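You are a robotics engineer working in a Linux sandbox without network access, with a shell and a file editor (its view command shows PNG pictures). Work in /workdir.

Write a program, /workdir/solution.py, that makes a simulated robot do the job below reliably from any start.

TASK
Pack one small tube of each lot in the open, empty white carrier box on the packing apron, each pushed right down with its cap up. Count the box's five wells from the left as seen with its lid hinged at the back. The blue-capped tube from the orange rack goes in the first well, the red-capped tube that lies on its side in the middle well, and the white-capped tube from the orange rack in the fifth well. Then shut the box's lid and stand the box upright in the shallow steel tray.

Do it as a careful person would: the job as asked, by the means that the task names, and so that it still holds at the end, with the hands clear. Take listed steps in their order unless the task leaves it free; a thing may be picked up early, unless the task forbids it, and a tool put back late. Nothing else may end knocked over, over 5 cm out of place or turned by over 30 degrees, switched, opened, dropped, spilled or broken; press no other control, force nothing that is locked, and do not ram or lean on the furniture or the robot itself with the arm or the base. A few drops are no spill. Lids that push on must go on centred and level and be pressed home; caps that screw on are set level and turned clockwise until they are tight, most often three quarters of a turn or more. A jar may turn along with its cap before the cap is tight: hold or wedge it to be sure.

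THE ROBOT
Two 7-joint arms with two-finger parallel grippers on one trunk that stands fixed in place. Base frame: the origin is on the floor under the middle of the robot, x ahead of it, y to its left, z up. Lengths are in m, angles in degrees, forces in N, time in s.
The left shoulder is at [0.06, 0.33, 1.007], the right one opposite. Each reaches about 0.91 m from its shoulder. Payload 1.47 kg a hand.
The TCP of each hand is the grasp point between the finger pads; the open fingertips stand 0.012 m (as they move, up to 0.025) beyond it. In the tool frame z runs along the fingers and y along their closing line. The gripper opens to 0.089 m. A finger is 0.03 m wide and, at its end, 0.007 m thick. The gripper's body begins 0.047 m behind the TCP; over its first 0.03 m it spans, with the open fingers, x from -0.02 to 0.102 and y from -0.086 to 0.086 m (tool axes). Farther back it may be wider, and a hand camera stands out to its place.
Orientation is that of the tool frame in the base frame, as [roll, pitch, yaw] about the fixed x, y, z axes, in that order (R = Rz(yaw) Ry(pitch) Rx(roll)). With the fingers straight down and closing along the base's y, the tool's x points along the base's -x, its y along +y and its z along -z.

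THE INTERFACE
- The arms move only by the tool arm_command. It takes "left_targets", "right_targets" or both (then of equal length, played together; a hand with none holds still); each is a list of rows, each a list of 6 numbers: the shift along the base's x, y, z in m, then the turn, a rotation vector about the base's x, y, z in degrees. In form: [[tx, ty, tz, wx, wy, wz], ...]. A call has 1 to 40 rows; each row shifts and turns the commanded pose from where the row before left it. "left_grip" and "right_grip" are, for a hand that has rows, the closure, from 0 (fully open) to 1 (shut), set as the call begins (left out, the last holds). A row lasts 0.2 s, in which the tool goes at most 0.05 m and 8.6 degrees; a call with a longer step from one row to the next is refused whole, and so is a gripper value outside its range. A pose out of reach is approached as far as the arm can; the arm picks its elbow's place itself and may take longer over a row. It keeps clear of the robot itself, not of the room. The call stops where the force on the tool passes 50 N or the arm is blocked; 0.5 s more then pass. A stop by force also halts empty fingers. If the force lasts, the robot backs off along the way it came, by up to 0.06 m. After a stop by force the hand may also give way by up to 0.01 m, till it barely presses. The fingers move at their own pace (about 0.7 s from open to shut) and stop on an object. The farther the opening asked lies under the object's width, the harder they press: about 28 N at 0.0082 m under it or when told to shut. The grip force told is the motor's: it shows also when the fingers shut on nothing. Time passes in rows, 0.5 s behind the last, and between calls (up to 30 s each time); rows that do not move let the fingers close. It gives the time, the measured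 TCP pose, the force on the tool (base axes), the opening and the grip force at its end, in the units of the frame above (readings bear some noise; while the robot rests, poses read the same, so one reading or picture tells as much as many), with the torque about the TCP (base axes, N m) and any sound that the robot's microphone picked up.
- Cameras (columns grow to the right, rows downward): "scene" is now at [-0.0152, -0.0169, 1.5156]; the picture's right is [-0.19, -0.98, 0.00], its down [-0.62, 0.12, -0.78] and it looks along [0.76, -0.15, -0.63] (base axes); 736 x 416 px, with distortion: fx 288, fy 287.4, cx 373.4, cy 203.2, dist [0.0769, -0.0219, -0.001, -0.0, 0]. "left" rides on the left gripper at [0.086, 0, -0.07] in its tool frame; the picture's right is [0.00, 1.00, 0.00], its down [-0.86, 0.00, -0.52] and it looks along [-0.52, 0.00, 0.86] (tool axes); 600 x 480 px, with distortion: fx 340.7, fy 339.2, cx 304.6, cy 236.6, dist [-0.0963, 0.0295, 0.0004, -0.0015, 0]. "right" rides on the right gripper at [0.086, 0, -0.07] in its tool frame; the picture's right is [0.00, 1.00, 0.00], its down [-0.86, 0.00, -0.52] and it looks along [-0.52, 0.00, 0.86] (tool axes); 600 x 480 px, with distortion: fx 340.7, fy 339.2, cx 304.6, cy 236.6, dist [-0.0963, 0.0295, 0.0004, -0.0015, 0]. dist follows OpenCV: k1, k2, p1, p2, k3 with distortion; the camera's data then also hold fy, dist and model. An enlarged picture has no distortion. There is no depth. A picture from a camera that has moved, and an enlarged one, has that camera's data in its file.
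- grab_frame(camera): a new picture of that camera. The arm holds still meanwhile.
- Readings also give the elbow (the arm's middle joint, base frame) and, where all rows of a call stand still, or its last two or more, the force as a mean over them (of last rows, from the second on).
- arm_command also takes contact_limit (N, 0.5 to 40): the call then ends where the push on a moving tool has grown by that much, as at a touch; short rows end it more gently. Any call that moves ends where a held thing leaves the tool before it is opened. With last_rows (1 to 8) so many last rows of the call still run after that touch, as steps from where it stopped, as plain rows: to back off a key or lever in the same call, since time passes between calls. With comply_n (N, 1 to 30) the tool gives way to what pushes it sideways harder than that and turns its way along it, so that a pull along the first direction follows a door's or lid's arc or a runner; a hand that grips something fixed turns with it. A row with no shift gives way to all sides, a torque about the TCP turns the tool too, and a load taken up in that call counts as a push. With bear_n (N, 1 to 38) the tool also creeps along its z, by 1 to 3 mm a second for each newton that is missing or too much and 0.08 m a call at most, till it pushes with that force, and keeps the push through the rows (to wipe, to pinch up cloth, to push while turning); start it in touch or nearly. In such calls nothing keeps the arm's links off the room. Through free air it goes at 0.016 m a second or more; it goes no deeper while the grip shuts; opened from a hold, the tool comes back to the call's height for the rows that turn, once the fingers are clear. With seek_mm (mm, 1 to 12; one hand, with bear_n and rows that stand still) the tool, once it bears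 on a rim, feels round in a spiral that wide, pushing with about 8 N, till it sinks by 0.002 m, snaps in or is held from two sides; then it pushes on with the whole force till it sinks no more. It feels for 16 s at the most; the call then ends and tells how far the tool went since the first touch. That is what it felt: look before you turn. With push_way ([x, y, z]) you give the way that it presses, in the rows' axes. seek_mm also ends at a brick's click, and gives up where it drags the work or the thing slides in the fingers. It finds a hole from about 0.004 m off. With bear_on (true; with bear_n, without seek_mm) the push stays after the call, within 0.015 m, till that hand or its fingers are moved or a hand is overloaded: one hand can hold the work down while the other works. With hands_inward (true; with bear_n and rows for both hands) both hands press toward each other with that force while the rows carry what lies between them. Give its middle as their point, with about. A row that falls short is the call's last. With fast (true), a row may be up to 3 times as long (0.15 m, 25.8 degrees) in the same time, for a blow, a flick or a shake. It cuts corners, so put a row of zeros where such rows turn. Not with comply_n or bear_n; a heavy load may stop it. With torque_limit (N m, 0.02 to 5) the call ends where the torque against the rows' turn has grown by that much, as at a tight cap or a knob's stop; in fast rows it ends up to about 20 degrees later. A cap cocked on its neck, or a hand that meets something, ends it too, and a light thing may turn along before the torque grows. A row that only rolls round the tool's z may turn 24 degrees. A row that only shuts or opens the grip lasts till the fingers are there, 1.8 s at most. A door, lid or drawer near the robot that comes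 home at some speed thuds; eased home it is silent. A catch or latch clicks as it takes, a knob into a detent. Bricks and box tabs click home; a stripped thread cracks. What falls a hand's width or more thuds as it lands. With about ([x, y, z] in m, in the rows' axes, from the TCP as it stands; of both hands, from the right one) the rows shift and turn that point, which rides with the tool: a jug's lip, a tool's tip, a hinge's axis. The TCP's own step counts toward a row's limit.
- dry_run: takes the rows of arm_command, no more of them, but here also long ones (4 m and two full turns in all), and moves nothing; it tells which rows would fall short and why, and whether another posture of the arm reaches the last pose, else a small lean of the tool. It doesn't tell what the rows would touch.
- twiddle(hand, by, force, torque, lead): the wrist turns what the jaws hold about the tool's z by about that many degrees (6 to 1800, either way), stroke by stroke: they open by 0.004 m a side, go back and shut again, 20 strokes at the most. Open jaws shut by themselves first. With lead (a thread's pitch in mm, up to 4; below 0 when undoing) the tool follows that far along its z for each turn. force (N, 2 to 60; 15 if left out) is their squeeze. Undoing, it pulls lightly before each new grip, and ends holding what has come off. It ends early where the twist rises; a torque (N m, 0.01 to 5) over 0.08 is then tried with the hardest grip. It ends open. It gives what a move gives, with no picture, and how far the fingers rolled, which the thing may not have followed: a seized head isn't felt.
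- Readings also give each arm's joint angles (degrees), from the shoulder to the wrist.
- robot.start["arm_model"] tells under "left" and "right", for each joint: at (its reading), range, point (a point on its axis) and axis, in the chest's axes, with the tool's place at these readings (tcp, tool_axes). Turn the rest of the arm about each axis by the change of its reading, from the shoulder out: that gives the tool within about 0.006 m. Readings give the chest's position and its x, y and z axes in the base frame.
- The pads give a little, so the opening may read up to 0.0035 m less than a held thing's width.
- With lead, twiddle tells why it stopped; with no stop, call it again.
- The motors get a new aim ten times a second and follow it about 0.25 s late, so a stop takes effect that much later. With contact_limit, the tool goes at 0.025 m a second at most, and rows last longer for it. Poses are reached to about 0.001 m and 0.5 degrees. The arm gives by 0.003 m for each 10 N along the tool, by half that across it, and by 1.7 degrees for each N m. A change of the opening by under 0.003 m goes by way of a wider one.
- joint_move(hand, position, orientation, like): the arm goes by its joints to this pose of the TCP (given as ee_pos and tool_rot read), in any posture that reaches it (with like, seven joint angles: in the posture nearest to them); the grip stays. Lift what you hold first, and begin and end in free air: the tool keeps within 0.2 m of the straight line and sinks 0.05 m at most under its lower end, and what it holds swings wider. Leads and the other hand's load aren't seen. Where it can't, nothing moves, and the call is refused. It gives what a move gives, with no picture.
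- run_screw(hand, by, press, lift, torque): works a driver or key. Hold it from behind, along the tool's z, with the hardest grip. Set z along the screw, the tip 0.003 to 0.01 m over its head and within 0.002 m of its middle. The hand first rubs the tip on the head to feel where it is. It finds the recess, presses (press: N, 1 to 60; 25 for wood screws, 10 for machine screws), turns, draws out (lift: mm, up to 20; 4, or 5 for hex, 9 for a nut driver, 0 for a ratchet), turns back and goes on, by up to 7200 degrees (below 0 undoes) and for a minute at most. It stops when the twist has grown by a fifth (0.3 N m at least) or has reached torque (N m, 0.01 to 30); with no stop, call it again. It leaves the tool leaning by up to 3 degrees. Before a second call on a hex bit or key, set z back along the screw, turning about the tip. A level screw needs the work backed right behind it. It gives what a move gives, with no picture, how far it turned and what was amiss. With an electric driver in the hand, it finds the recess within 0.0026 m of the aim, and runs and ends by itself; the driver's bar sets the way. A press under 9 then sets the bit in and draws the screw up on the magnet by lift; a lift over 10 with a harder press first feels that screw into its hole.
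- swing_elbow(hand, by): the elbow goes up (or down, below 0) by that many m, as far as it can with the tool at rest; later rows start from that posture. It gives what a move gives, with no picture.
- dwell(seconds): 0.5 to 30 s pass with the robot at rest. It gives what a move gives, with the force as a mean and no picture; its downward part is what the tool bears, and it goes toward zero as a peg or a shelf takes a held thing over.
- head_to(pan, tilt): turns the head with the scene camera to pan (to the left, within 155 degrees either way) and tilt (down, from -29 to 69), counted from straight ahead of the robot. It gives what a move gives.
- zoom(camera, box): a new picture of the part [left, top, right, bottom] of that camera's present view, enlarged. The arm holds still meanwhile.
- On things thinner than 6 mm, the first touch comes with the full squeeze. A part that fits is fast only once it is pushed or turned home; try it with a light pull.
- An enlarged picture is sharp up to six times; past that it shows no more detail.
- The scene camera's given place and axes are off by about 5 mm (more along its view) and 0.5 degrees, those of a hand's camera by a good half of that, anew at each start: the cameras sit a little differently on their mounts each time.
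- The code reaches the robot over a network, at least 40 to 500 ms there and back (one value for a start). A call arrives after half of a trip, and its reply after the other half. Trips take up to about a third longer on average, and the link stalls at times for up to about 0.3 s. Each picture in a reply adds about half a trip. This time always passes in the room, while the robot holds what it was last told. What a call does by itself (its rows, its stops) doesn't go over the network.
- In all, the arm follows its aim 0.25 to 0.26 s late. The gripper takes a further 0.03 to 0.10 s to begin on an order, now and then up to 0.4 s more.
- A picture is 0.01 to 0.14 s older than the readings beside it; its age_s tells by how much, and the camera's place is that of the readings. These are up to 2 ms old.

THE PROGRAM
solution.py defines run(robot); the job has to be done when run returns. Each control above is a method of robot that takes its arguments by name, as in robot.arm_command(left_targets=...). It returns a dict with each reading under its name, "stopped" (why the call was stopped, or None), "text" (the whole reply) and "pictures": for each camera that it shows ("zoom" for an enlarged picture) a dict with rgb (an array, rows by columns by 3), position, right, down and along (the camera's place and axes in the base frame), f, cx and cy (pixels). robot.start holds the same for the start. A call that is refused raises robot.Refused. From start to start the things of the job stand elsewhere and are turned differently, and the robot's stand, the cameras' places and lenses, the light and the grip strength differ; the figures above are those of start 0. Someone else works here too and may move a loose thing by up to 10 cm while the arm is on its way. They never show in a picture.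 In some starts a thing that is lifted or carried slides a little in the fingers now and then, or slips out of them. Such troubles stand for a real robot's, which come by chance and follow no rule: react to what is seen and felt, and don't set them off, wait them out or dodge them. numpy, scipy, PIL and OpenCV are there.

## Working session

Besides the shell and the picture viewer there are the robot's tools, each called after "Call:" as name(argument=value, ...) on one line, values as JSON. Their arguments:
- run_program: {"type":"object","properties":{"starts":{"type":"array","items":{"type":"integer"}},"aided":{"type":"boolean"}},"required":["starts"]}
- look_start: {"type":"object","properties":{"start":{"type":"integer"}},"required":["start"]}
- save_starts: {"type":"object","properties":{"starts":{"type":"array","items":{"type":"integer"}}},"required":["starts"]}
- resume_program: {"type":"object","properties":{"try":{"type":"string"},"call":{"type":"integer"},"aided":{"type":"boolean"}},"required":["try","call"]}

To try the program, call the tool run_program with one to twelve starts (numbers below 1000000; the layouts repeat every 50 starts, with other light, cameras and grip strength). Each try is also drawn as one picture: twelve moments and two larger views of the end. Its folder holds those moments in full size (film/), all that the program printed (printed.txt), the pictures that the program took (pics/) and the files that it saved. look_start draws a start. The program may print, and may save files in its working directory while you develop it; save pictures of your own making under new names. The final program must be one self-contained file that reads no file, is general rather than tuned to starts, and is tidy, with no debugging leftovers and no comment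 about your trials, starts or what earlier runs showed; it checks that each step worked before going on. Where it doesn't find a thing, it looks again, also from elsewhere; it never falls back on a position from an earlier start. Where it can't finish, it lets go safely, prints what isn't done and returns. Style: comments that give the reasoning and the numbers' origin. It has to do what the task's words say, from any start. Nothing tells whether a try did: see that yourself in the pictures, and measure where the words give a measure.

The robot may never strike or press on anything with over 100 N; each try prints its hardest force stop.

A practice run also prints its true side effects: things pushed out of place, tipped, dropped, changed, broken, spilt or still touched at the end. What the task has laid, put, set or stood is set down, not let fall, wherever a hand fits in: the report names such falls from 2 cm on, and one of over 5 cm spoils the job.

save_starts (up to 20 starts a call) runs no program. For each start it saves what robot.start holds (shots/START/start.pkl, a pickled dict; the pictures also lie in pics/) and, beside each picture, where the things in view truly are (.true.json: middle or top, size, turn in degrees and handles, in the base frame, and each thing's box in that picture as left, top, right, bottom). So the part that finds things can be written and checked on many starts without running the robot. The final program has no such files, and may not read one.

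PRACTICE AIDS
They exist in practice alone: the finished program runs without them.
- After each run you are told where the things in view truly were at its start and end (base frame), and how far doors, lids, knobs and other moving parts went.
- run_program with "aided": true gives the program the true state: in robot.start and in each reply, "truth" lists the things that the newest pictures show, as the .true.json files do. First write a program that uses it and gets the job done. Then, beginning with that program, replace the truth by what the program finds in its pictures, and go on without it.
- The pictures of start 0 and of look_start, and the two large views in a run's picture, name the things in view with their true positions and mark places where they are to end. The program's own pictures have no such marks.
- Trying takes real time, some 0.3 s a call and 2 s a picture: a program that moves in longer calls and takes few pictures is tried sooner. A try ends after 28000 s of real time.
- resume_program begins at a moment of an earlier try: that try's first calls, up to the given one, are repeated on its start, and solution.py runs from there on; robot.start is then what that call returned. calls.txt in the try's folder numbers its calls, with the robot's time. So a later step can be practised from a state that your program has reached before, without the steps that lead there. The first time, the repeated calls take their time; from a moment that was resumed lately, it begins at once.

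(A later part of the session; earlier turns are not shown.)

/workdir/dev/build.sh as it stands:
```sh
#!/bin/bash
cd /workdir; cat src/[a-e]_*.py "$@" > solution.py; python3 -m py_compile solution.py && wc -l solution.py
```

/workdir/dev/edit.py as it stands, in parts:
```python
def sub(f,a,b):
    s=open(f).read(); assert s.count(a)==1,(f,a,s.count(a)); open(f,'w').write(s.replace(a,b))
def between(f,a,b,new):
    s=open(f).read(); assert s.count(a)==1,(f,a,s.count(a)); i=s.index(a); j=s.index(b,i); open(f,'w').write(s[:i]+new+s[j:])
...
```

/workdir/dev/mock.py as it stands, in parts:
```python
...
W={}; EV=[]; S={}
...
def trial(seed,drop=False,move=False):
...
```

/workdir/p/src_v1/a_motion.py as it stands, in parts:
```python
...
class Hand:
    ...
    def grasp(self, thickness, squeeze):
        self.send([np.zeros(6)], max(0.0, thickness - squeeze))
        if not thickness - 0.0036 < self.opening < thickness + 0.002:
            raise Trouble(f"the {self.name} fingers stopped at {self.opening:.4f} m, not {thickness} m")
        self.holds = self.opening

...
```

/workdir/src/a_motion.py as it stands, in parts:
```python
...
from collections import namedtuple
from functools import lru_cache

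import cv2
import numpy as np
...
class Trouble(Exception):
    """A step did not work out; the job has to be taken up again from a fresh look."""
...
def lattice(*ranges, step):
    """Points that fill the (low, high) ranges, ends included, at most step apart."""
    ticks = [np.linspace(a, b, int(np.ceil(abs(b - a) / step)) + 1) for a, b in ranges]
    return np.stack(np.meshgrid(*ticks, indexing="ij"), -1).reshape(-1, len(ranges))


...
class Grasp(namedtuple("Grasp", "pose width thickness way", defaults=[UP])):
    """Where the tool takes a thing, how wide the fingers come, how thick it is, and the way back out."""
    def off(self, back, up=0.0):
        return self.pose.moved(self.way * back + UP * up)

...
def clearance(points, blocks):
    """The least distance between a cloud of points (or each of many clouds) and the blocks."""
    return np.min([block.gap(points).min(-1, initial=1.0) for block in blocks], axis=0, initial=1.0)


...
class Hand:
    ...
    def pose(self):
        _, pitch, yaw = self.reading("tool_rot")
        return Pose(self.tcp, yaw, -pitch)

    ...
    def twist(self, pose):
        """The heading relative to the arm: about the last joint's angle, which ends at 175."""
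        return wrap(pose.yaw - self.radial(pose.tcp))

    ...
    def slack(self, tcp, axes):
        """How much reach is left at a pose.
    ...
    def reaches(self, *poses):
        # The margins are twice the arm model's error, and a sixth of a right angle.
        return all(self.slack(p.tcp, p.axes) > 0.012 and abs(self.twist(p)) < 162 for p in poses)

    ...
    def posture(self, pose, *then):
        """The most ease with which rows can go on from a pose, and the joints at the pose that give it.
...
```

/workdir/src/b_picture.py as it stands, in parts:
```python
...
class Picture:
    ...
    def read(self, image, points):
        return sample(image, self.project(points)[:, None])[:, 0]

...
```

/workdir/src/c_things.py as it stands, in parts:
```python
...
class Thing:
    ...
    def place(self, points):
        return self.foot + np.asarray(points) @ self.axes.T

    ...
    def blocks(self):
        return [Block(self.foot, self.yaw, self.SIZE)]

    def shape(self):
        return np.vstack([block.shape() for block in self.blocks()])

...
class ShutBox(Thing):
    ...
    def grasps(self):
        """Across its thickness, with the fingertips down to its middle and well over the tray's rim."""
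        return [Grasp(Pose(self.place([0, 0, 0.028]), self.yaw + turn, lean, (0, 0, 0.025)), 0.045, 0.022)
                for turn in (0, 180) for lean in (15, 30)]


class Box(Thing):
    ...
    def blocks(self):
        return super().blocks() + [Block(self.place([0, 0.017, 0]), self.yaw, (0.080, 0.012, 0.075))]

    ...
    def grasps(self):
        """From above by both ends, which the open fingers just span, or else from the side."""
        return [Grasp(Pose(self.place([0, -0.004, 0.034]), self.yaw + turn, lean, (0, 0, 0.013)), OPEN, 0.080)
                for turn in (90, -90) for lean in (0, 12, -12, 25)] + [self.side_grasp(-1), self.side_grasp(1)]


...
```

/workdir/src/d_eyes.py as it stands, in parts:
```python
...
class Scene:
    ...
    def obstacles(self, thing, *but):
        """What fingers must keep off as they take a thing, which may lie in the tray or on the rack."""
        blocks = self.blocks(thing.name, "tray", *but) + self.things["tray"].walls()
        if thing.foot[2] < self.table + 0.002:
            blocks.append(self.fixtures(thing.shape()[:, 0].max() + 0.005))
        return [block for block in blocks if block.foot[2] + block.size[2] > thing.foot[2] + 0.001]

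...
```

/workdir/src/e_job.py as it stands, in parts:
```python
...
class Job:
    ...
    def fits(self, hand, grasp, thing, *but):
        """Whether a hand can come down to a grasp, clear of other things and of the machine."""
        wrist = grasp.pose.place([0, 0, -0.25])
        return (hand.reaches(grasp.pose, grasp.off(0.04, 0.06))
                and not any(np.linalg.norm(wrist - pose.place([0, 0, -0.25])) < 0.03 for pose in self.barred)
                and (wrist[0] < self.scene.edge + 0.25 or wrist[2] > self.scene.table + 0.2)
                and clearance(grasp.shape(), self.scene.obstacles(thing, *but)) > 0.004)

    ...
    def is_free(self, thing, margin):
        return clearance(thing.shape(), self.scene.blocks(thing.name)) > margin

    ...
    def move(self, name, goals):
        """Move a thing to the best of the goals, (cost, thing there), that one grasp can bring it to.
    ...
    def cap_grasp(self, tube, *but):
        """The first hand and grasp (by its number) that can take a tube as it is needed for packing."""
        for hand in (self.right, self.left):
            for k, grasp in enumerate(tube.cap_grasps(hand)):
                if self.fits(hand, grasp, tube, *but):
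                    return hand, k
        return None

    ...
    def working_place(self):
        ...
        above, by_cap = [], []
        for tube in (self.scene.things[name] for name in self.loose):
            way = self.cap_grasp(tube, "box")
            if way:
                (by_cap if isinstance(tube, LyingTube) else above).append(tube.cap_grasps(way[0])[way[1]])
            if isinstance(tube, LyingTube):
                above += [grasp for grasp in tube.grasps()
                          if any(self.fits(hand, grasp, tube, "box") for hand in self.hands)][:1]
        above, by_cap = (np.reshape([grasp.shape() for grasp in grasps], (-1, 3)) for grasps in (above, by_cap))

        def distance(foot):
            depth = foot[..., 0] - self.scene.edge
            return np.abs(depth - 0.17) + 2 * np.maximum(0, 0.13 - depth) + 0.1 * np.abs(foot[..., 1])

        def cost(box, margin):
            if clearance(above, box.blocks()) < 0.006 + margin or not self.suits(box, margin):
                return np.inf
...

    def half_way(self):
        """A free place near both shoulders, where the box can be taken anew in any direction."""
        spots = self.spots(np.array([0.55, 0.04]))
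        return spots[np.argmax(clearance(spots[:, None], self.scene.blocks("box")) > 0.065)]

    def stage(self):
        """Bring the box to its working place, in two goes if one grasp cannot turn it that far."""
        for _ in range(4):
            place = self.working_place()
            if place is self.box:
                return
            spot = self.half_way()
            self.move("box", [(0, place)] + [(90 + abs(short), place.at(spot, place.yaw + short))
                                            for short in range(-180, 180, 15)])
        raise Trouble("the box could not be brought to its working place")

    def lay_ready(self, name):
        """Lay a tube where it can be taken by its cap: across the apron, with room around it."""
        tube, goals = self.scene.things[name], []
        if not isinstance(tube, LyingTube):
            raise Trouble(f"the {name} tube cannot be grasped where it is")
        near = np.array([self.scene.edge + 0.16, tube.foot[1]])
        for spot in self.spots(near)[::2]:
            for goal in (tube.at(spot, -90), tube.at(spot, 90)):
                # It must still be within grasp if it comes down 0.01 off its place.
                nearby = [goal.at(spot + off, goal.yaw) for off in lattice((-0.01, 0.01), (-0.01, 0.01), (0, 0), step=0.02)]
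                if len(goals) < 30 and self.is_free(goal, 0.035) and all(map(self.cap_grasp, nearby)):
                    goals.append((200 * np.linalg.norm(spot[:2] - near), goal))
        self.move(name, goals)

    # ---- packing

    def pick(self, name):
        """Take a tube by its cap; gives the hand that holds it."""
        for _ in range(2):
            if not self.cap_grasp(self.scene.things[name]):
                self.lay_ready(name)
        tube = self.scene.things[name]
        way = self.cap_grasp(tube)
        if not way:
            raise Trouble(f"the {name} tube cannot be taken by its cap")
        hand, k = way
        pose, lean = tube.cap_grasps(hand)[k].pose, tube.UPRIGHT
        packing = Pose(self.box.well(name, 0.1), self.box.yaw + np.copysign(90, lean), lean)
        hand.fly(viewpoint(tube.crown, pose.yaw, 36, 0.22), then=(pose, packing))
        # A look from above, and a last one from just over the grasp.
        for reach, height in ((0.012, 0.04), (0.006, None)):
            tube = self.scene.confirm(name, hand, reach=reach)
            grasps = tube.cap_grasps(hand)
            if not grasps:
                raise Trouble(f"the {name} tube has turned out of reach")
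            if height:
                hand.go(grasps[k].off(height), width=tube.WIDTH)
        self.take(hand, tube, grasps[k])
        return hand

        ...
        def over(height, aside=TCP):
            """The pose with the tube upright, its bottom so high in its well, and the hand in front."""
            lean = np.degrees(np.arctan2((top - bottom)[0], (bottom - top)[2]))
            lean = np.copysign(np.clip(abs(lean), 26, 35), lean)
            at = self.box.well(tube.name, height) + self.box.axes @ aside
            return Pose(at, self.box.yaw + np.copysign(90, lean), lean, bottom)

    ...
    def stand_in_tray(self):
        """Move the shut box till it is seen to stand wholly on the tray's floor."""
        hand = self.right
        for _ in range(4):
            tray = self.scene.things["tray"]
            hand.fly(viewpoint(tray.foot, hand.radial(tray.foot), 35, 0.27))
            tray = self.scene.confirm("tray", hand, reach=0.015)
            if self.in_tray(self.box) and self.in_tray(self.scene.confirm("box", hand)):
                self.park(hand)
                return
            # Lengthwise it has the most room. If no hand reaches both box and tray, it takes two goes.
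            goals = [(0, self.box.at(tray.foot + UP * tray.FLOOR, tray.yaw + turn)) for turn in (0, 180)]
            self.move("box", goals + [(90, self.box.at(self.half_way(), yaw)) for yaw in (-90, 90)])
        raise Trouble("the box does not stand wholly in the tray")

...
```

```bash
cd /workdir && cat dev/hook.py dev/mock.py dev/edit.py dev/say.sh dev/calls.py dev/lab.py dev/data.py; ls runs
```

```text
# ---- development hooks ----
import pickle, sys as _sys, time as _time
_f=open('say.txt','w'); _cf=open('calls.pkl','wb'); CALLS=[]; _p=print; LOG=[]; TR={}; JOB=[]
def say(*a): _p('%6.1f'%JOB[0].scene.link.reply['time_s'],*a,file=_f,flush=True)
import traceback as _tb
def print(*a):
    say('PRINT',*a); _p('%.0f'%JOB[0].scene.link.reply['time_s'],str(a[0])[:110])
    e=_sys.exc_info()[1]
    if e is not None: say('   at',' > '.join(f.name for f in _tb.extract_tb(e.__traceback__) if f.name!='g'))
    if e is not None and not isinstance(e,Trouble): say(_tb.format_exc())
np.set_printoptions(precision=2,suppress=True,linewidth=200)
TN={'blue':'small tube','red':'red-capped old-lot tube','white':'racked small tube','box':'carrier box','tray':'steel tray','rack':'tube rack'}
def _wrap(cls,name,after=None,before=None):
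    f=getattr(cls,name)
    def g(self,*a,**k):
        if before: before(self,*a,**k)
        r=f(self,*a,**k)
        if after: after(self,r,*a,**k)
        return r
    setattr(cls,name,g)
_wrap(Job,'__init__',lambda s,r,*a:JOB.append(s))
def _call(s,rep,control,**k):
    for t in rep.get('truth') or []:
        c=t.get('centre',t.get('top'))
        if t['name'] in('carrier box','box lid') and c[0]>0.88 or t['name']=='tube rack' and c[2]<0.8: continue
        TR[t['name']]=t
    if control in('zoom','grab_frame'):
        d=rep['pictures']['zoom' if control=='zoom' else k['camera']]
        fr=_sys._getframe(); names=[]
        while fr: names.append(fr.f_code.co_name); fr=fr.f_back
        names=[n for n in names if n not in('g','_call','call','look','<listcomp>','<genexpr>')]; names=[n for n in names[:names.index('run')] if n not in('attempt','work')]
        j=JOB[0]
        LOG.append(dict(tag='/'.join(names[::-1]),hand=k['camera'],rep={a:b for a,b in s.reply.items() if a not in('pictures','text','truth','arm_model')},cam={a:b for a,b in d.items() if a!='rgb'},T=dict(TR),mount={h.name:h.mount for h in j.hands},table=j.scene.table,
                        things={n:(type(t).__name__,t.foot,t.yaw) for n,t in j.scene.things.items()}))
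        pickle.dump(LOG,open('log.pkl','wb'))
    CALLS.append(dict(n=len(CALLS)+1,control=control,k=k,rep={a:b for a,b in rep.items() if a not in('pictures','truth','arm_model')},T=dict(TR))); pickle.dump(CALLS[-1],_cf); _cf.flush()
    if rep.get('stopped') and 'as was asked' not in rep['stopped']: say('STOP',rep['stopped'][:120])
_wrap(Link,'call',_call)
def _err(t):
    T=TR.get(TN[t.name])
    return '' if not T else f"err {1000*(t.foot[:2]-T['centre'][:2])} {wrap(t.yaw-T['yaw']):.1f} tilt {T['tilt']} z {T['centre'][2]}"
def _refined(s,r,pictures,*a):
    say(f"   #{len(LOG)-1} {LOG[-1]['tag']} {type(s).__name__} {s.name} {np.round(r[0].foot,3).tolist()} {r[0].yaw:.0f} share {r[1]:.2f} looks {r[0].looks_right(pictures[0])} n{len(pictures)}",_err(r[0]))
_wrap(Thing,'refined',_refined)
_wrap(Scene,'find_edge',lambda s,r,*a:say('edge',r))
_wrap(Scene,'study_box',lambda s,r,h:say('studied',h.name,'table %.4f'%s.table,1000*h.mount[:3],np.degrees(h.mount[3:]),_err(s.things['box'])))
_wrap(Job,'sight_bottom',lambda s,r,h,b:say('bottom',1000*r,'change',1000*(r-b)))
for _n in('move','lay_ready','pick','insert','press','shut_lid','stand_in_tray','clear_up','put_down','lower'):
    _wrap(Job,_n,None,lambda s,*a,_n=_n,**k:say(_n.upper(),*[getattr(x,'name',x) for x in a if isinstance(x,(str,Hand))]))
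def _send(s,r,rows,width=None,touch=None):
    if touch is not None and r: say('   touch',s.name,_sys._getframe(3).f_code.co_name,'z %.4f'%s.tcp[2],s.reading('contact_force'))
_wrap(Hand,'send',_send)

_wrap(Job,'take',lambda s,r,h,t,g,**k:say('   took',h.name,t.name,'opening %.4f'%h.opening,'yaw %.0f lean %.0f twist %.0f'%(g.pose.yaw,g.pose.lean,h.twist(g.pose))))
_wrap(Job,'set_down',None,lambda s,h,g:say('   SET_DOWN',h.name,np.round(g.pose.tcp,3).tolist(),'yaw %.0f lean %.0f twist %.0f'%(g.pose.yaw,g.pose.lean,h.twist(g.pose)),h.reading('joint angles')))
def _swing(s,r,p,*then):
    if _sys._getframe(2).f_code.co_name=='fly':
        e,q=s.posture(p,*then); say('REPOSTURE',s.name,_sys._getframe(3).f_code.co_name,'ease %.0f'%e,np.round(q).tolist(),'diff %.0f'%np.abs(q-s.reading('joint angles')).max())
_wrap(Hand,'swing_to',_swing)
"""Kinematic mock-up: the real Job with a fake robot and truth for eyes."""
import sys,glob,json,random,time,collections
for _f in sorted(glob.glob('/workdir/src/[a-e]_*.py')): exec(compile(open(_f).read(),_f,'exec'))
np.set_printoptions(precision=3,suppress=True,linewidth=200)
W={}; EV=[]; S={}
def print(*a): EV.append(' '.join(map(str,a)))
def callers():
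    fr=sys._getframe(); n=[]
    while fr: n.append(fr.f_code.co_name); fr=fr.f_back
    return n
def step_name():
    n=callers(); return '/'.join([x for x in n[::-1] if x in('survey','study','stage','lay_ready','pick','insert','press','shut_lid','stand_in_tray','put_down','withdraw','move','take','carry','set_down','park','fly')])
import pickle
START=pickle.load(open('/workdir/shots/0/start.pkl','rb'))
class Fake:
    class Refused(Exception): pass
    def __init__(s):
        s.h={n:[np.array(START[n+'_ee_pos']),tool_axes(180,0),OPEN] for n in('left','right')}; s.held={}; s.t=0
        s.q={n:np.array(START[n+'_joint angles']) for n in s.h}; s.arm={n:Arm(START['arm_model'][n],START['chest position']) for n in s.h}
        s.start=dict(s.reply(),pictures=dict(left=0,right=0),arm_model=START['arm_model']); s.start['chest position']=START['chest position']
    def reply(s,stop=None):
        r=dict(stopped=stop)
        for n,(p,R,w) in s.h.items():
            e=Rotation.from_matrix(R).as_euler('xyz',degrees=True)
            r.update({n+'_ee_pos':p.tolist(),n+'_tool_rot':e.tolist(),n+'_opening':w,n+'_joint angles':s.q[n].tolist()})
        return r
    def joint_move(s,hand,position,orientation,like):
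        s.q[hand]=np.array(like)
        if 'fly' in callers(): S['re'].append(step_name().replace('/fly','').split('/')[-1]+hand[0].upper())
        s.h[hand][:2]=np.array(position),Rotation.from_euler('xyz',orientation,degrees=True).as_matrix(); s.t+=3; return s.reply()
    def land(s,n):
        name,kind,pts=s.held.pop(n); p,R,_=s.h[n]; a,b=p+pts@R.T
        if issubclass(kind,Tube):
            box=W['box']; l=box.local(b)
            if abs(l[0])<0.04 and abs(l[1])<0.01: assert np.linalg.norm(b[:2]-box.well(name,0)[:2])<0.002; S['in'].add(name); return
            up=unit(a-b)[2]>0.9
            t=StandingTube(np.r_[b[:2],0.82],0,name) if up else LyingTube(np.r_[(a+b)[:2]/2,0.82],bearing(b-a),name)
        else: t=type(W.get('was',kind(TCP,0,'')))(np.r_[a[:2]+S['rng'].normal(0,0.0015,2),0.82],bearing(b-a),name)
        if W['tray'].contains(t.foot): t=t.at(t.foot+UP*0.004,t.yaw)
        W[name]=t
    def arm_command(s,contact_limit=None,**k):
        n='left' if 'left_targets' in k else 'right'; h=s.h[n]; H=getattr(S['job'],n); c=callers(); s.t+=0.7
        if n+'_grip' in k:
            w=OPEN*(1-k[n+'_grip'])
            if 'grip' in c:
                fr=sys._getframe()
                while fr.f_code.co_name!='take': fr=fr.f_back
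                t=fr.f_locals['thing']; w=fr.f_locals['grasp'].thickness
                if 'shut_lid' not in c:
                    t=W.pop(t.name); s.held[n]=t.name,type(t),((t.ends if isinstance(t,Tube) else t.place([[0,0,0],[0.04,0,0]]))-h[0])@h[1]
                    S['takes'].append(t.name[0]+n[0].upper())
            elif n in s.held: s.land(n)
            h[2]=w
        for i,row in enumerate(k[n+'_targets']):
            row=np.array(row); s.t+=0.2
            assert np.linalg.norm(row[:3])<=0.05 and np.linalg.norm(row[3:])<=8.6,row
            p,R=h[0]+row[:3],Rotation.from_rotvec(row[3:],degrees=True).as_matrix()@h[1]
            pts=p+hand_shape(round(h[2],3))@R.T
            low=(p+tip_corner(h[2])@R.T)[2]; floor=0.82
            if contact_limit and row[2]<0:
                if 'take' in c and 'shift' in c:
                    fr=sys._getframe()
                    while fr.f_code.co_name!='take': fr=fr.f_back
                    if low<fr.f_locals['thing'].foot[2]: return s.reply('as was asked')
                if n in s.held and('set_down' in c or 'lower' in c) and (p+s.held[n][2]@R.T)[:,2].min()<0.819+0.004*W['tray'].contains(p)+0.005*(s.held[n][1] is LyingTube and 'set_down' in c): return s.reply('as was asked')
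                if 'shut_lid' in c and 'take' not in c and low<0.8725: W['box']=ShutBox(W['box'].foot,W['box'].yaw,'box'); h[0]=p; return s.reply('as was asked')
            h[0],h[1]=p,R
            q=s.arm[n].follow(s.q[n],p,R)
            if q is None: S['warn']['reach '+step_name()]+=1
            else:
                rg=s.arm[n].range
                if min((q-rg[:,0]).min(),(rg[:,1]-q).min())<3: S['warn'][f'limit q{1+np.minimum(q-rg[:,0],rg[:,1]-q).argmin()} '+step_name()]+=1
                if np.abs(q-s.q[n]).max()>45: S['warn']['whirl '+step_name()]+=1
                s.q[n]=q
            if abs(wrap(Rotation.from_matrix(R).as_euler('xyz',degrees=True)[2]-H.radial(p)))>170: S['warn']['twist '+step_name()]+=1
            if pts[:,2].min()<0.818: S['warn']['table '+step_name()]+=1
            if ((pts[:,0]>S['edge']+0.29)&(pts[:,2]<0.82+0.1)&((pts[:,1]>W['rack'].foot[1]+0.42)|(pts[:,1]<W['rack'].foot[1]-0.28))).any() or ((pts[:,0]>S['edge']+0.37)&(pts[:,2]<0.82+0.17)&(pts[:,1]>W['rack'].foot[1]+0.3)).any(): S['warn']['machine '+step_name()]+=1
            for name,t in W.items():
                own=name=='box' and any(x in c for x in('press','shut_lid','withdraw')) or any(x in c for x in('take','set_down')) and name not in('tray','rack') and np.linalg.norm(t.foot[:2]-p[:2])<0.095 and (name==S['job'].load[0].name if 'set_down' in c else True) or name=='box' and 'insert' in c and 'carry' not in c and 'fly' not in c
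                if not own and clearance(pts,t.walls() if name=='tray' else t.blocks())<0.001 and not(name=='rack' and 'take' in c): S['warn'][f'hit {name} '+step_name()]+=1
            o=s.h['left' if n=='right' else 'right']; q=o[0]+hand_shape(0.089)[::7]@o[1].T
            if np.linalg.norm(pts[::7,None]-q,axis=-1).min()<0.015: S['warn']['hands '+step_name()]+=1
            if n in s.held and issubclass(s.held[n][1],Tube) and 'insert' in c:
                b=(p+s.held[n][2]@R.T)[1]; S['near']=min(S['near'],b[0]-S['edge'])
                if S['drop']==s.held[n][0] and S['rng'].random()<0.04 and 'carry' in c or S['drop']==s.held[n][0] and b[2]>0.87 and 'carry' not in c:
                    name=s.held.pop(n)[0]; S['drop']=None; h[2]=0.0
                    while True:
                        t=(LyingTube if S['rng'].random()<0.85 else StandingTube)(np.r_[b[:2]+S['rng'].normal(0,0.035,2),0.82],S['rng'].uniform(-180,180),name)
                        if t.foot[0]>S['edge']+0.02 and t.foot[0]<S['edge']+0.27 and clearance(t.shape(),[b for m,x in W.items() for b in(x.walls() if m=='tray' else x.blocks())])>0.0005: break
                    if W['tray'].contains(t.foot): t=t.at(t.foot+UP*0.004,t.yaw)
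                    W[name]=t; EV.append(f'DROP {type(t).__name__} {name} d={t.foot[0]-S["edge"]:.3f} y={t.foot[1]:.3f} z={t.foot[2]:.3f} yaw {t.yaw:.0f} rack gap {clearance(t.shape(),W["rack"].blocks()):.3f} tray gap {clearance(t.shape(),W["tray"].walls()):.3f} box gap {clearance(t.shape(),W["box"].blocks()):.3f}')
                    return s.reply('the held thing left the tool')
        return s.reply()
def survey(s,boxes,tubes):
    s.edge=S['edge']; s.things={n:t for n,t in W.items() if n not in WELLS or n in tubes}
    for hand in s.hands: hand.release(OPEN); hand.swing_to(Pose([0.53,-0.06+0.19*hand.side,1.1],0,40))
def recognise(s,hands,thing,reach,span):
    if 'press' in callers() and thing.name in WELLS: return thing,float(thing.name in S['in'])
    if S['move']==thing.name and S['rng'].random()<0.3:
        S['move']=None; t0=W[thing.name]
        for _ in range(100):
            t=t0.at(t0.foot+heading(S['rng'].uniform(0,360))*S['rng'].uniform(0.04,0.1),t0.yaw)
            if S['edge']+0.05<t.foot[0] and t.shape()[:,0].max()<S['edge']+0.28 and clearance(t.shape(),[b for m,x in W.items() if m!=t.name for b in x.blocks()])>0.01: W[t.name]=t; EV.append(f'MOVED {t.name} d={t.foot[0]-S["edge"]:.3f} {t.foot}'); break
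    t=W[thing.name]; return t,float(np.linalg.norm(t.foot[:2]-thing.foot[:2])<reach*1.3)
def study(s,hand):
    v=[x for vs in zip(*(s.things['box'].views(hand,k) for k in(0,10,20,30))) for x in list(filter(hand.reaches,vs))[:1]]
    for x in v: hand.fly(x)
    if len(v)<3: raise Trouble('too far to study')
    if len(v)<5: S['warn'][f'views {len(v)}']+=1
    hand.calibrated=True
Scene.survey,Scene.recognise,Scene.study_box=survey,recognise,study
Job.sight_bottom=lambda s,h,b:b
_i=Job.__init__
def _init(s,r): _i(s,r); S['job']=s
Job.__init__=_init
_ins=Job.insert
def _insert(s,h): S['places'].append(f'{s.box.foot[0]-S["edge"]:.2f},{s.box.foot[1]:.2f}'); _ins(s,h)
Job.insert=_insert
def layout(k):
    T={}
    for f in glob.glob(f'/workdir/shots/{k}/pics/*.true.json')+glob.glob(f'/workdir/shots/{k}/*.true.json'):
        d=json.load(open(f)); d=d if isinstance(d,list) else d.get('things',d)
        for t in d:
            c=t.get('centre',t.get('top'))
            if not(t['name']=='carrier box' and c[0]>0.8): T[t['name']]=t
    r=np.r_[T['red-capped old-lot tube']['centre'][:2],0.82]
    return r,[(np.r_[T[n]['centre'][:2],0.82]-r,T[n]['yaw']) for n in('carrier box','steel tray')]
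LAY=[layout(k) for k in range(20)]
def trial(seed,drop=False,move=False):
    rng=np.random.default_rng(seed); W.clear(); EV.clear()
    if seed<20: r,(b,t)=LAY[seed]
    else:
        r=np.array([rng.choice([0.603,0.653,0.703]),rng.choice([-0.047,0.003,0.053]),0.82]); b=LAY[rng.integers(20)][1][0]; t=LAY[rng.integers(20)][1][1]
        b=(b[0],rng.uniform(-180,180)); t=(t[0],t[1]+rng.uniform(-20,20))
    S.update(edge=r[0]-0.193,rng=rng,warn=collections.Counter(),takes=[],re=[],places=[],near=1,drop=rng.choice(list(WELLS)) if drop else None,move=rng.choice(['box','tray','red']) if move else None); S['in']=set()
    W.update(red=LyingTube(r,-96,'red'),box=Box(r+b[0],b[1],'box'),tray=Tray(r+t[0],t[1],'tray'),rack=Rack(r+[0.117,-0.163,0],-90,'rack'),blue=StandingTube(r+[0.104,-0.189,0.003],0,'blue'),white=StandingTube(r+[0.104,-0.111,0.003],0,'white'))
    if clearance(W['box'].shape(),W['red'].blocks()+W['tray'].blocks())<0.01: return
    R=Fake(); t0=time.time(); run(R); ok=EV[-1].startswith('Done')
    ev=[e for i,e in enumerate(EV[:-1]) if e not in EV[:i] and 'lost what' not in e and 'not seen where' not in e]
    if not ok or S['warn'] or '-v' in sys.argv: sys.stdout.write(f"{seed} {'ok' if ok else 'FAIL'} e={S['edge']:.2f} {' '.join(S['takes'])} | {' '.join(dict.fromkeys(S['places']))} near {S['near']:.2f} re {' '.join(S['re'])} {dict(S['warn']) or ''} {ev or ''} cpu {time.time()-t0:.0f}\n"); sys.stdout.flush()
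    return ok
if __name__=='__main__':
    r=[trial(k,'-d' in sys.argv,'-m' in sys.argv) for k in range(int(sys.argv[1]),int(sys.argv[2]))]
    sys.stdout.write(f'{r.count(True)} ok, {r.count(False)} failed\n')
def sub(f,a,b):
    s=open(f).read(); assert s.count(a)==1,(f,a,s.count(a)); open(f,'w').write(s.replace(a,b))
def between(f,a,b,new):
    s=open(f).read(); assert s.count(a)==1,(f,a,s.count(a)); i=s.index(a); j=s.index(b,i); open(f,'w').write(s[:i]+new+s[j:])
A,B,C,D,J=['/workdir/src/'+n+'.py' for n in('a_motion','b_picture','c_things','d_eyes','e_job')]
#!/bin/bash
# usage: say.sh RUN [from_t] [to_t]
grep -v "study_box Box" /workdir/runs/$1/say.txt | awk -v a=${2:-0} -v b=${3:-99999} '$1+0>=a && $1+0<=b' | sed 's/recognise/rec/; s/ looks True//; s/StandingTube/ST/; s/LyingTube/LT/' | cut -c1-170
import pickle,sys,numpy as np,glob
def calls(run):
    out=[]
    with open(glob.glob(f'/workdir/runs/{run}/calls.pkl')[0],'rb') as f:
        try:
            while True: out.append(pickle.load(f))
        except EOFError: return out
if __name__=='__main__':
    a,b=float(sys.argv[2]),float(sys.argv[3])
    for c in calls(sys.argv[1]):
        r=c['rep']
        if c['control'] in('arm_command','joint_move','swing_elbow') and a<=r['time_s']<=b:
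            k=c['k']; h=k.get('hand') or('left' if 'left_targets' in k else 'right')
            rows=np.array(k.get(h+'_targets',[[0]*6]))
            print(c['n'],r['time_s'],c['control'][:5],h[0],len(rows),np.round(rows.sum(0)[:3],3).tolist(),'->',np.round(r[h+'_ee_pos'],3).tolist(),np.round(r[h+'_tool_rot']).astype(int).tolist(),'q',np.round(r[h+'_joint angles']).astype(int).tolist(),'el',np.round(r[h+'_elbow'],2).tolist(),(r['stopped'] or '')[:60])
            if '-t' in sys.argv: print('     ',r['text'][:int(sys.argv[-1])])
import sys,time; sys.path.insert(0,'/workdir/dev')
from data import *
import os
for _f in sorted(glob.glob('/workdir/src/[a-c]_*.py')): exec(compile(open(_f).read(),_f,'exec'))
np.set_printoptions(precision=2,suppress=True,linewidth=200)
class FL:
    reply=None
MOUNTS=pickle.load(open('/workdir/p/mounts.pkl','rb')) if os.path.exists('/workdir/p/mounts.pkl') else {}
_B={}
def bias(r,n):
    if (r,n) not in _B:
        d=[]
        for l in load(r):
            if l['hand']==n:
                k=FL(); k.reply=dict(l['rep'],pictures=dict(left=0,right=0)); d.append(l['cam']['position']-Hand(k,n).place(CAMERA))
        _B[r,n]=np.median(d,0)
    return _B[r,n]
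_S={}
def steel(r,n):
    if (r,n) not in _S: _S[r,n]=np.log(np.median(data([l for l in load(r) if l['hand']==n][0])['rgb'][100:300,100:500].reshape(-1,3),0)+12)
    return _S[r,n]
def hands(l,cal=True):
    k=FL(); k.reply=dict(l['rep'],pictures=dict(left=0,right=0)); H={n:Hand(k,n) for n in('left','right')}
    for n in H: H[n].offsets=[bias(l['run'],n)]; H[n].steel=steel(l['run'],n)
    if cal:
        for n in H: H[n].mount=MOUNTS.get((l['run'],n),np.zeros(6)).copy()
    return H
def pic(l,cal=True):
    H=hands(l,cal); return Picture(data(l),H[l['hand']],H.values())
def tpose(l,name):
    t=l['T'][name]; return np.r_[t['centre'][:2],0.82,t['yaw']]
NAMES={'blue':'small tube','red':'red-capped old-lot tube','white':'racked small tube'}
def show(p,*sets,mask=True):
    im=np.ascontiguousarray(p.lens['rgb']).copy()
    if mask: im[p.clear==0]=(im[p.clear==0]*0.7+[0,0,70]).astype(np.uint8)
    for pts,col in zip(sets,[(0,255,0),(255,0,255),(0,255,255),(255,255,0)]):
        for z in (p.project(pts) if pts.dtype.kind!='c' else pts).ravel():
            if abs(z)<5000: cv2.circle(im,(int(z.real*16),int(z.imag*16)),20,col,-1,cv2.LINE_AA,4)
    return im
def pick(pat,tag):
    import re
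    return [l for r in runs(pat) for l in load(r) if re.fullmatch(tag,l['tag'])]
def world(edges,pose):
    P,T=placed(edges,pose); return np.column_stack([P,T,edges[:,6]])
def livepic(l):
    H=hands(l,False)
    for n in H: H[n].mount=l['mount'][n]
    return Picture(data(l),H[l['hand']],H.values())
def overlay(l,thing,depth=0.0):
    p=livepic(l); t,share=thing.refined([p],depth); good=[];bad=[]
    for q,e in t.sights(p):
        pose=np.r_[t.foot,t.yaw]; P=placed(e,pose)[0]
        _,ee,found,nrm=matches(q,e,pose,0.0007); ok=np.abs(((q.project(placed(ee,pose)[0])-found)/nrm).real)<0.00042
        G=placed(ee[ok],pose)[0]; good.append(G); bad.append(np.array([x for x in P if not len(G) or np.linalg.norm(G-x,axis=1).min()>1e-6]).reshape(-1,3))
    return label(show(p,np.vstack(good),np.vstack(bad+[P[:1]+1])),f"{l['run'][:3]}/{l['run'][9:]} {l['tag'][-24:]} {share:.2f}")
import pickle,glob,cv2,numpy as np,os,sys
sys.path.insert(0,'/workdir')
def load(run):
    d=glob.glob(f'/workdir/runs/{run}')[0]
    L=pickle.load(open(d+'/log.pkl','rb'))
    fs=[f for f in sorted(glob.glob(d+'/pics/*.png'),key=lambda f:int(os.path.basename(f).split('_')[0])) if not os.path.basename(f).startswith('000_')]
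    assert len(fs)==len(L),(len(fs),len(L))
    for l,f in zip(L,fs): l['file']=f; l['run']=os.path.basename(d)
    return L
def data(l):
    return dict(l['cam'],rgb=cv2.imread(l['file'])[...,::-1])
def runs(pat): return sorted(os.path.basename(d) for d in glob.glob('/workdir/runs/'+pat) if os.path.exists(d+'/log.pkl'))
def sheet(ims,cols,out='/tmp/m.png',width=1800):
    H=max(i.shape[0] for i in ims); W=max(i.shape[1] for i in ims); rows=(len(ims)+cols-1)//cols
    M=np.zeros((rows*H,cols*W,3),np.uint8)
    for k,i in enumerate(ims):
        r,c=divmod(k,cols); M[r*H:r*H+i.shape[0],c*W:c*W+i.shape[1]]=i if i.ndim==3 else i[...,None]
    s=min(1,width/M.shape[1])
    if s<1: M=cv2.resize(M,None,fx=s,fy=s,interpolation=cv2.INTER_AREA)
    cv2.imwrite(out,M[...,::-1])
def label(im,t):
    im=np.ascontiguousarray(im).copy(); cv2.putText(im,t,(4,20),0,0.65,(0,255,0),2); return im
if __name__=='__main__':
    import re
    ims=[label(data(l)['rgb'],l['run'][:3]+'/'+l['run'][9:]+' '+l['tag']+' '+os.path.basename(l['file'])[:3]) for r in runs(sys.argv[1]) for l in load(r) if re.fullmatch(sys.argv[2],l['tag'])]
    a=int(sys.argv[4]) if len(sys.argv)>4 else 0; n=int(sys.argv[5]) if len(sys.argv)>5 else 16
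    print(len(ims)); sheet(ims[a:a+n],int(sys.argv[3]))
002_start1
003_start0
004_start15
005_start15
006_start15
007_start15
008_start15
009_start15
010_start16
011_start0
012_start0
012_start12
012_start16
012_start5
013_start1
013_start10
013_start11
013_start12
013_start13
013_start2
013_start3
013_start4
013_start6
013_start7
013_start8
013_start9
014_start0
014_start5
015_start0
015_start12
015_start16
015_start19
016_start19
017_start1
017_start19
017_start2
017_start4
017_start5
017_start7
018_start19
019_start19
020_start1
020_start17
020_start19
020_start4
021_start1
```

```bash
cd /workdir && cat > /tmp/t7.py <<'EOF'
import sys
sys.argv=['x','-v']
exec(open('dev/mock.py').read().split("if __name__")[0])
trial(7,False,True)
j=S['job']; 
import builtins
P=builtins.print
P(EV)
for n,t in W.items(): P(n,type(t).__name__,t.foot,t.yaw)
t=W['red']
for k,g in enumerate(t.grasps()):
    for h in j.hands:
        wrist=g.pose.place([0,0,-0.25])
        P(k,h.name,'lean',g.pose.lean,'yaw %.0f'%g.pose.yaw,'reach',h.reaches(g.pose,g.off(0.04,0.06)),'slack %.3f %.3f'%(h.slack(g.pose.tcp,g.pose.axes),h.slack(g.off(0.04,0.06).tcp,g.pose.axes)),'tw %.0f'%h.twist(g.pose),'wrist',(wrist[0] < j.scene.edge + 0.25 or wrist[2] > j.scene.table + 0.2),'clr %.3f %.3f'%(clearance(g.shape(), j.scene.obstacles(t)),clearance(g.shape(), j.scene.obstacles(t,'box'))))
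EOF
python3 /tmp/t7.py
```

```text
7 FAIL e=0.51 bL bL bR bR | 0.17,-0.04 near 0.12 re moveL  ['MOVED red d=0.231 [ 0.741 -0.026  0.82 ]', 'Trouble: the red tube cannot be grasped where it is'] cpu 15
['MOVED red d=0.231 [ 0.741 -0.026  0.82 ]', 'Trouble: the red tube is not seen where it should be', 'Trouble: the red tube cannot be grasped where it is', 'Trouble: the red tube cannot be grasped where it is', 'Trouble: the red tube cannot be grasped where it is', 'Trouble: the red tube cannot be grasped where it is', 'Trouble: the red tube cannot be grasped where it is', 'Trouble: the red tube cannot be grasped where it is', 'Trouble: the red tube cannot be grasped where it is', 'Not done: the red-capped tube is not packed; the white-capped tube is not packed; the lid is not known to be shut; the box is not known to stand in the tray.']
red LyingTube [ 0.741 -0.026  0.82 ] -96.0
tray Tray [ 0.732 -0.267  0.82 ] 159.0
rack Rack [ 0.82 -0.11  0.82] -90.0
white StandingTube [ 0.807 -0.058  0.823] 0.0
box Box [0.679 0.031 0.82 ] -90.0
0 left lean 0.0 yaw -96 reach False slack -0.052 -0.071 tw -68 wrist True clr 0.000 0.017
0 right lean 0.0 yaw -96 reach False slack -0.024 -0.043 tw -120 wrist True clr 0.000 0.017
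1 left lean 0.0 yaw 84 reach False slack -0.050 -0.069 tw 112 wrist True clr 0.000 0.016
1 right lean 0.0 yaw 84 reach False slack -0.026 -0.046 tw 60 wrist True clr 0.000 0.016
2 left lean 20.0 yaw -96 reach False slack -0.021 -0.038 tw -69 wrist True clr 0.000 0.019
2 right lean 20.0 yaw -96 reach False slack -0.076 -0.094 tw -120 wrist True clr 0.000 0.019
3 left lean 20.0 yaw 84 reach False slack -0.091 -0.108 tw 112 wrist True clr 0.011 0.016
3 right lean 20.0 yaw 84 reach False slack 0.017 -0.000 tw 61 wrist True clr 0.011 0.016
4 left lean 40.0 yaw -96 reach False slack -0.000 -0.011 tw -69 wrist True clr 0.000 0.023
4 right lean 40.0 yaw -96 reach False slack -0.130 -0.143 tw -121 wrist True clr 0.000 0.023
5 left lean 40.0 yaw 84 reach False slack -0.134 -0.147 tw 113 wrist True clr 0.013 0.013
5 right lean 40.0 yaw 84 reach True slack 0.049 0.038 tw 61 wrist True clr 0.013 0.013
6 left lean 20.0 yaw -6 reach False slack 0.024 0.009 tw 21 wrist True clr 0.005 0.029
6 right lean 20.0 yaw -6 reach True slack 0.042 0.026 tw -30 wrist True clr 0.005 0.029
7 left lean 20.0 yaw -186 reach False slack -0.129 -0.148 tw -158 wrist True clr 0.014 0.033
7 right lean 20.0 yaw -186 reach False slack -0.102 -0.120 tw 150 wrist True clr 0.014 0.033
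8 left lean 45.0 yaw -6 reach True slack 0.100 0.097 tw 22 wrist True clr 0.000 0.034
8 right lean 45.0 yaw -6 reach True slack 0.112 0.108 tw -30 wrist True clr 0.000 0.034
9 left lean 45.0 yaw -186 reach False slack -0.235 -0.247 tw -158 wrist True clr 0.005 0.005
9 right lean 45.0 yaw -186 reach False slack -0.201 -0.213 tw 150 wrist True clr 0.005 0.005
10 left lean 65.0 yaw -6 reach True slack 0.127 0.136 tw 22 wrist True clr 0.000 0.040
10 right lean 65.0 yaw -6 reach True slack 0.139 0.147 tw -30 wrist True clr 0.000 0.040
11 left lean 65.0 yaw -186 reach False slack -0.305 -0.310 tw -159 wrist False clr 0.000 0.000
11 right lean 65.0 yaw -186 reach False slack -0.266 -0.271 tw 150 wrist False clr 0.000 0.000
```

```bash
cd /workdir && cat >> /tmp/t7.py <<'EOF'
def mv(s,name,goals):
    P('goals',len(goals))
    thing=s.scene.things[name]
    for c,g in goals[:30]:
        P('%.0f'%c,g.foot,g.yaw,[(h.name[0],k,round(h.posture(h.over(thing.grasps()[k].off(0.04,0.06)),thing.grasps()[k].off(0.04,0.06),thing.grasps()[k].pose,g.grasps()[k].pose)[0])) for h in s.hands for k in range(12) if s.fits(h,thing.grasps()[k],thing) and s.fits(h,g.grasps()[k],g)])
Job.move=mv
j.lay_ready('red')
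EOF
python3 /tmp/t7.py | sed -n '/^goals/,$p'
```

```text
goals 30
9 [ 0.67 -0.07  0.82] 90.0 []
9 [ 0.66 -0.07  0.82] 90.0 []
10 [ 0.69 -0.07  0.82] 90.0 []
11 [ 0.7  -0.07  0.82] 90.0 []
11 [ 0.67 -0.08  0.82] 90.0 []
11 [ 0.68 -0.08  0.82] 90.0 []
11 [ 0.62 -0.05  0.82] 90.0 []
11 [ 0.69 -0.08  0.82] 90.0 []
12 [ 0.71 -0.07  0.82] 90.0 []
12 [ 0.61 -0.03  0.82] 90.0 []
12 [ 0.61 -0.04  0.82] 90.0 []
12 [ 0.7  -0.08  0.82] 90.0 []
12 [ 0.61 -0.01  0.82] 90.0 []
13 [ 0.67 -0.09  0.82] 90.0 []
13 [ 0.66 -0.09  0.82] 90.0 []
13 [ 0.72 -0.07  0.82] 90.0 []
13 [ 0.69 -0.09  0.82] 90.0 []
13 [ 0.71 -0.08  0.82] 90.0 []
14 [ 0.61 -0.06  0.82] 90.0 []
14 [0.61 0.01 0.82] 90.0 []
14 [ 0.6  -0.03  0.82] 90.0 []
14 [ 0.7  -0.09  0.82] 90.0 []
14 [ 0.6  -0.04  0.82] 90.0 []
15 [ 0.72 -0.08  0.82] 90.0 []
15 [ 0.67 -0.1   0.82] 90.0 []
15 [ 0.73 -0.07  0.82] 90.0 []
15 [ 0.68 -0.1   0.82] 90.0 []
15 [0.6  0.   0.82] 90.0 []
15 [ 0.63 -0.09  0.82] 90.0 []
15 [ 0.69 -0.1   0.82] 90.0 []
```

```bash
cd /workdir && cat > /tmp/e.py <<'EOF'
exec(open('dev/edit.py').read())
sub(A,"from functools import lru_cache\n","from functools import lru_cache\nfrom itertools import islice\n")
between(J,"    def half_way(self):","    def stage(self):",'''    def half_way(self, name):
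        """A free place near both shoulders, where a thing can be taken anew in any direction."""
        spots = self.spots(np.array([0.55, 0.04]))
        return spots[np.argmax(clearance(spots[:, None], self.scene.blocks(name)) > 0.065)]

''')
sub(J,"spot = self.half_way()","spot = self.half_way(\"box\")")
sub(J,"self.box.at(self.half_way(), yaw)","self.box.at(self.half_way(\"box\"), yaw)")
between(J,"        tube, goals = self.scene.things[name], []","    # ---- packing",'''        tube = self.scene.things[name]
        if not isinstance(tube, LyingTube):
            raise Trouble(f"the {name} tube cannot be grasped where it is")

        def ready(goal):
            # It must still be within grasp if it comes down 0.01 off its place.
            misses = lattice((-0.01, 0.01), (-0.01, 0.01), (0, 0), step=0.02)
            return self.is_free(goal, 0.035) and all(self.cap_grasp(goal.at(goal.foot + miss, goal.yaw)) for miss in misses)

        # If one grasp cannot turn it that far, it takes two goes.
        spot, near = self.half_way(name), np.array([self.scene.edge + 0.16, tube.foot[1]])
        goals = [(300, tube.at(spot, yaw)) for yaw in range(-180, 180, 30)]
        for yaw in (-90, 90):
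            places = filter(ready, (tube.at(spot, yaw) for spot in self.spots(near)[::3]))
            goals += [(200 * np.linalg.norm(goal.foot[:2] - near), goal) for goal in islice(places, 15)]
        self.move(name, goals)

''')
EOF
python3 /tmp/e.py && dev/build.sh dev/hook.py && (python3 dev/mock.py 0 40 -m > /tmp/m_m.txt 2>&1 &) && (python3 dev/mock.py 0 40 -d > /tmp/m_d.txt 2>&1 &) ; sleep 500; cat /tmp/m_m.txt /tmp/m_d.txt
```

```text
1659 solution.py
34 ok, 0 failed
6 ok e=0.46 bL bR rL rR wR bR | 0.17,-0.16 near 0.12 re  {'reach withdraw/park': 1} ['DROP StandingTube red d=0.125 y=-0.027 z=0.820 yaw -163 rack gap 0.160 tray gap 0.236 box gap 0.096'] cpu 8
7 FAIL e=0.51 bL bL bR rL wR | 0.17,-0.04 near 0.11 re moveL  ['DROP LyingTube white d=0.250 y=-0.074 z=0.820 yaw 44 rack gap 0.010 tray gap 0.121 box gap 0.037', 'Trouble: the white tube cannot be grasped where it is'] cpu 15
12 FAIL e=0.46 bL bL bR rL | 0.16,-0.16 near 0.12 re   ['DROP LyingTube red d=0.119 y=-0.013 z=0.820 yaw -30 rack gap 0.156 tray gap 0.001 box gap 0.089', 'Trouble: setting an array element with a sequence. The requested array has an inhomogeneous shape after 1 dimensions. The detected shape was (2,) + inhomogeneous part.'] cpu 11
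31 ok e=0.46 bL bL bR rL rL rL wR bR | 0.17,-0.11 near 0.12 re  {'limit q4 withdraw/park': 1, 'reach withdraw/park': 2} ['DROP LyingTube red d=0.158 y=-0.005 z=0.820 yaw 49 rack gap 0.114 tray gap 0.211 box gap 0.044'] cpu 12
32 FAIL e=0.51 bL bR rR rR | 0.16,0.05 near 0.12 re moveL  ['DROP LyingTube red d=0.111 y=-0.042 z=0.820 yaw -122 rack gap 0.190 tray gap 0.005 box gap 0.042', 'Trouble: the red tube cannot be grasped where it is'] cpu 12
31 ok, 3 failed
```

```bash
cd /workdir && cat > /tmp/e.py <<'EOF'
exec(open('dev/edit.py').read())
sub(J,"(np.reshape([grasp.shape() for grasp in grasps], (-1, 3)) for grasps in (above, by_cap))","(np.vstack([np.empty((0, 3)), *map(Grasp.shape, grasps)]) for grasps in (above, by_cap))")
EOF
python3 /tmp/e.py; cat > dev/why.py <<'EOF'
import sys
seed,name,drop,move=int(sys.argv[1]),sys.argv[2],'-d' in sys.argv,'-m' in sys.argv
sys.argv=['x','-v']
exec(open('dev/mock.py').read().split("if __name__")[0])
trial(seed,drop,move)
j=S['job']; 
import builtins
P=builtins.print
for n,t in W.items(): P(n,type(t).__name__,t.foot,t.yaw)
t=W[name]
for k,g in enumerate(t.grasps()):
    for h in j.hands:
        wrist=g.pose.place([0,0,-0.25])
        if h.reaches(g.pose,g.off(0.04,0.06)): P(k,h.name,'lean',g.pose.lean,'yaw %.0f'%g.pose.yaw,'slack %.3f %.3f'%(h.slack(g.pose.tcp,g.pose.axes),h.slack(g.off(0.04,0.06).tcp,g.pose.axes)),'tw %.0f'%h.twist(g.pose),'wrist',(wrist[0] < j.scene.edge + 0.25 or wrist[2] > j.scene.table + 0.2),'clr %.3f %.3f'%(clearance(g.shape(), j.scene.obstacles(t)),clearance(g.shape(), j.scene.obstacles(t,'box'))))
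EOF
python3 dev/why.py 7 white -d & python3 dev/why.py 32 red -d > /tmp/o2; wait; cat /tmp/o2
```

```text
7 FAIL e=0.51 bL bL bR rL wR | 0.17,-0.04 near 0.11 re moveL  ['DROP LyingTube white d=0.250 y=-0.074 z=0.820 yaw 44 rack gap 0.010 tray gap 0.121 box gap 0.037', 'Trouble: the white tube cannot be grasped where it is'] cpu 12
tray Tray [ 0.732 -0.267  0.82 ] 159.0
rack Rack [ 0.82 -0.11  0.82] -90.0
box Box [ 0.679 -0.041  0.82 ] -90.0
white LyingTube [ 0.76  -0.074  0.82 ] 43.98452259881856
2 right lean 20.0 yaw 44 slack 0.051 0.035 tw 24 wrist True clr 0.000 0.000
4 right lean 40.0 yaw 44 slack 0.118 0.110 tw 24 wrist True clr 0.000 0.004
9 left lean 45.0 yaw -46 slack 0.065 0.063 tw -16 wrist True clr 0.000 0.000
9 right lean 45.0 yaw -46 slack 0.031 0.022 tw -66 wrist True clr 0.000 0.000
11 left lean 65.0 yaw -46 slack 0.091 0.101 tw -16 wrist True clr 0.000 0.000
11 right lean 65.0 yaw -46 slack 0.036 0.038 tw -67 wrist True clr 0.000 0.000
32 FAIL e=0.51 bL bR rR rR | 0.16,0.05 near 0.12 re moveL  ['DROP LyingTube red d=0.111 y=-0.042 z=0.820 yaw -122 rack gap 0.190 tray gap 0.005 box gap 0.042', 'Trouble: the red tube cannot be grasped where it is'] cpu 14
tray Tray [ 0.552 -0.067  0.82 ] 81.91740719492566
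rack Rack [ 0.82 -0.21  0.82] -90.0
white StandingTube [ 0.807 -0.158  0.823] 0.0
box Box [0.667 0.053 0.82 ] -90.0
red LyingTube [ 0.621 -0.042  0.82 ] -121.96874680714036
0 left lean 0.0 yaw -122 slack 0.044 0.022 tw -88 wrist True clr 0.000 0.000
0 right lean 0.0 yaw -122 slack 0.093 0.069 tw -149 wrist True clr 0.000 0.000
1 left lean 0.0 yaw 58 slack 0.044 0.023 tw 92 wrist True clr 0.000 0.000
1 right lean 0.0 yaw 58 slack 0.089 0.065 tw 31 wrist True clr 0.000 0.000
2 left lean 20.0 yaw -122 slack 0.043 0.022 tw -89 wrist True clr 0.000 0.000
3 left lean 20.0 yaw 58 slack 0.036 0.016 tw 93 wrist True clr 0.000 0.000
3 right lean 20.0 yaw 58 slack 0.168 0.147 tw 31 wrist True clr 0.000 0.000
4 left lean 40.0 yaw -122 slack 0.032 0.018 tw -89 wrist True clr 0.000 0.000
5 right lean 40.0 yaw 58 slack 0.230 0.219 tw 32 wrist True clr 0.000 0.000
6 left lean 20.0 yaw -32 slack 0.124 0.107 tw 2 wrist True clr 0.000 0.000
6 right lean 20.0 yaw -32 slack 0.127 0.106 tw -59 wrist True clr 0.000 0.000
7 right lean 20.0 yaw -212 slack 0.041 0.020 tw 121 wrist True clr 0.000 0.000
8 left lean 45.0 yaw -32 slack 0.205 0.203 tw 2 wrist True clr 0.000 0.000
8 right lean 45.0 yaw -32 slack 0.162 0.153 tw -59 wrist True clr 0.000 0.000
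10 left lean 65.0 yaw -32 slack 0.221 0.240 tw 2 wrist True clr 0.000 0.000
10 right lean 65.0 yaw -32 slack 0.171 0.174 tw -60 wrist True clr 0.000 0.000
```

```bash
cd /workdir && dev/build.sh dev/hook.py
```

```text
1659 solution.py
```

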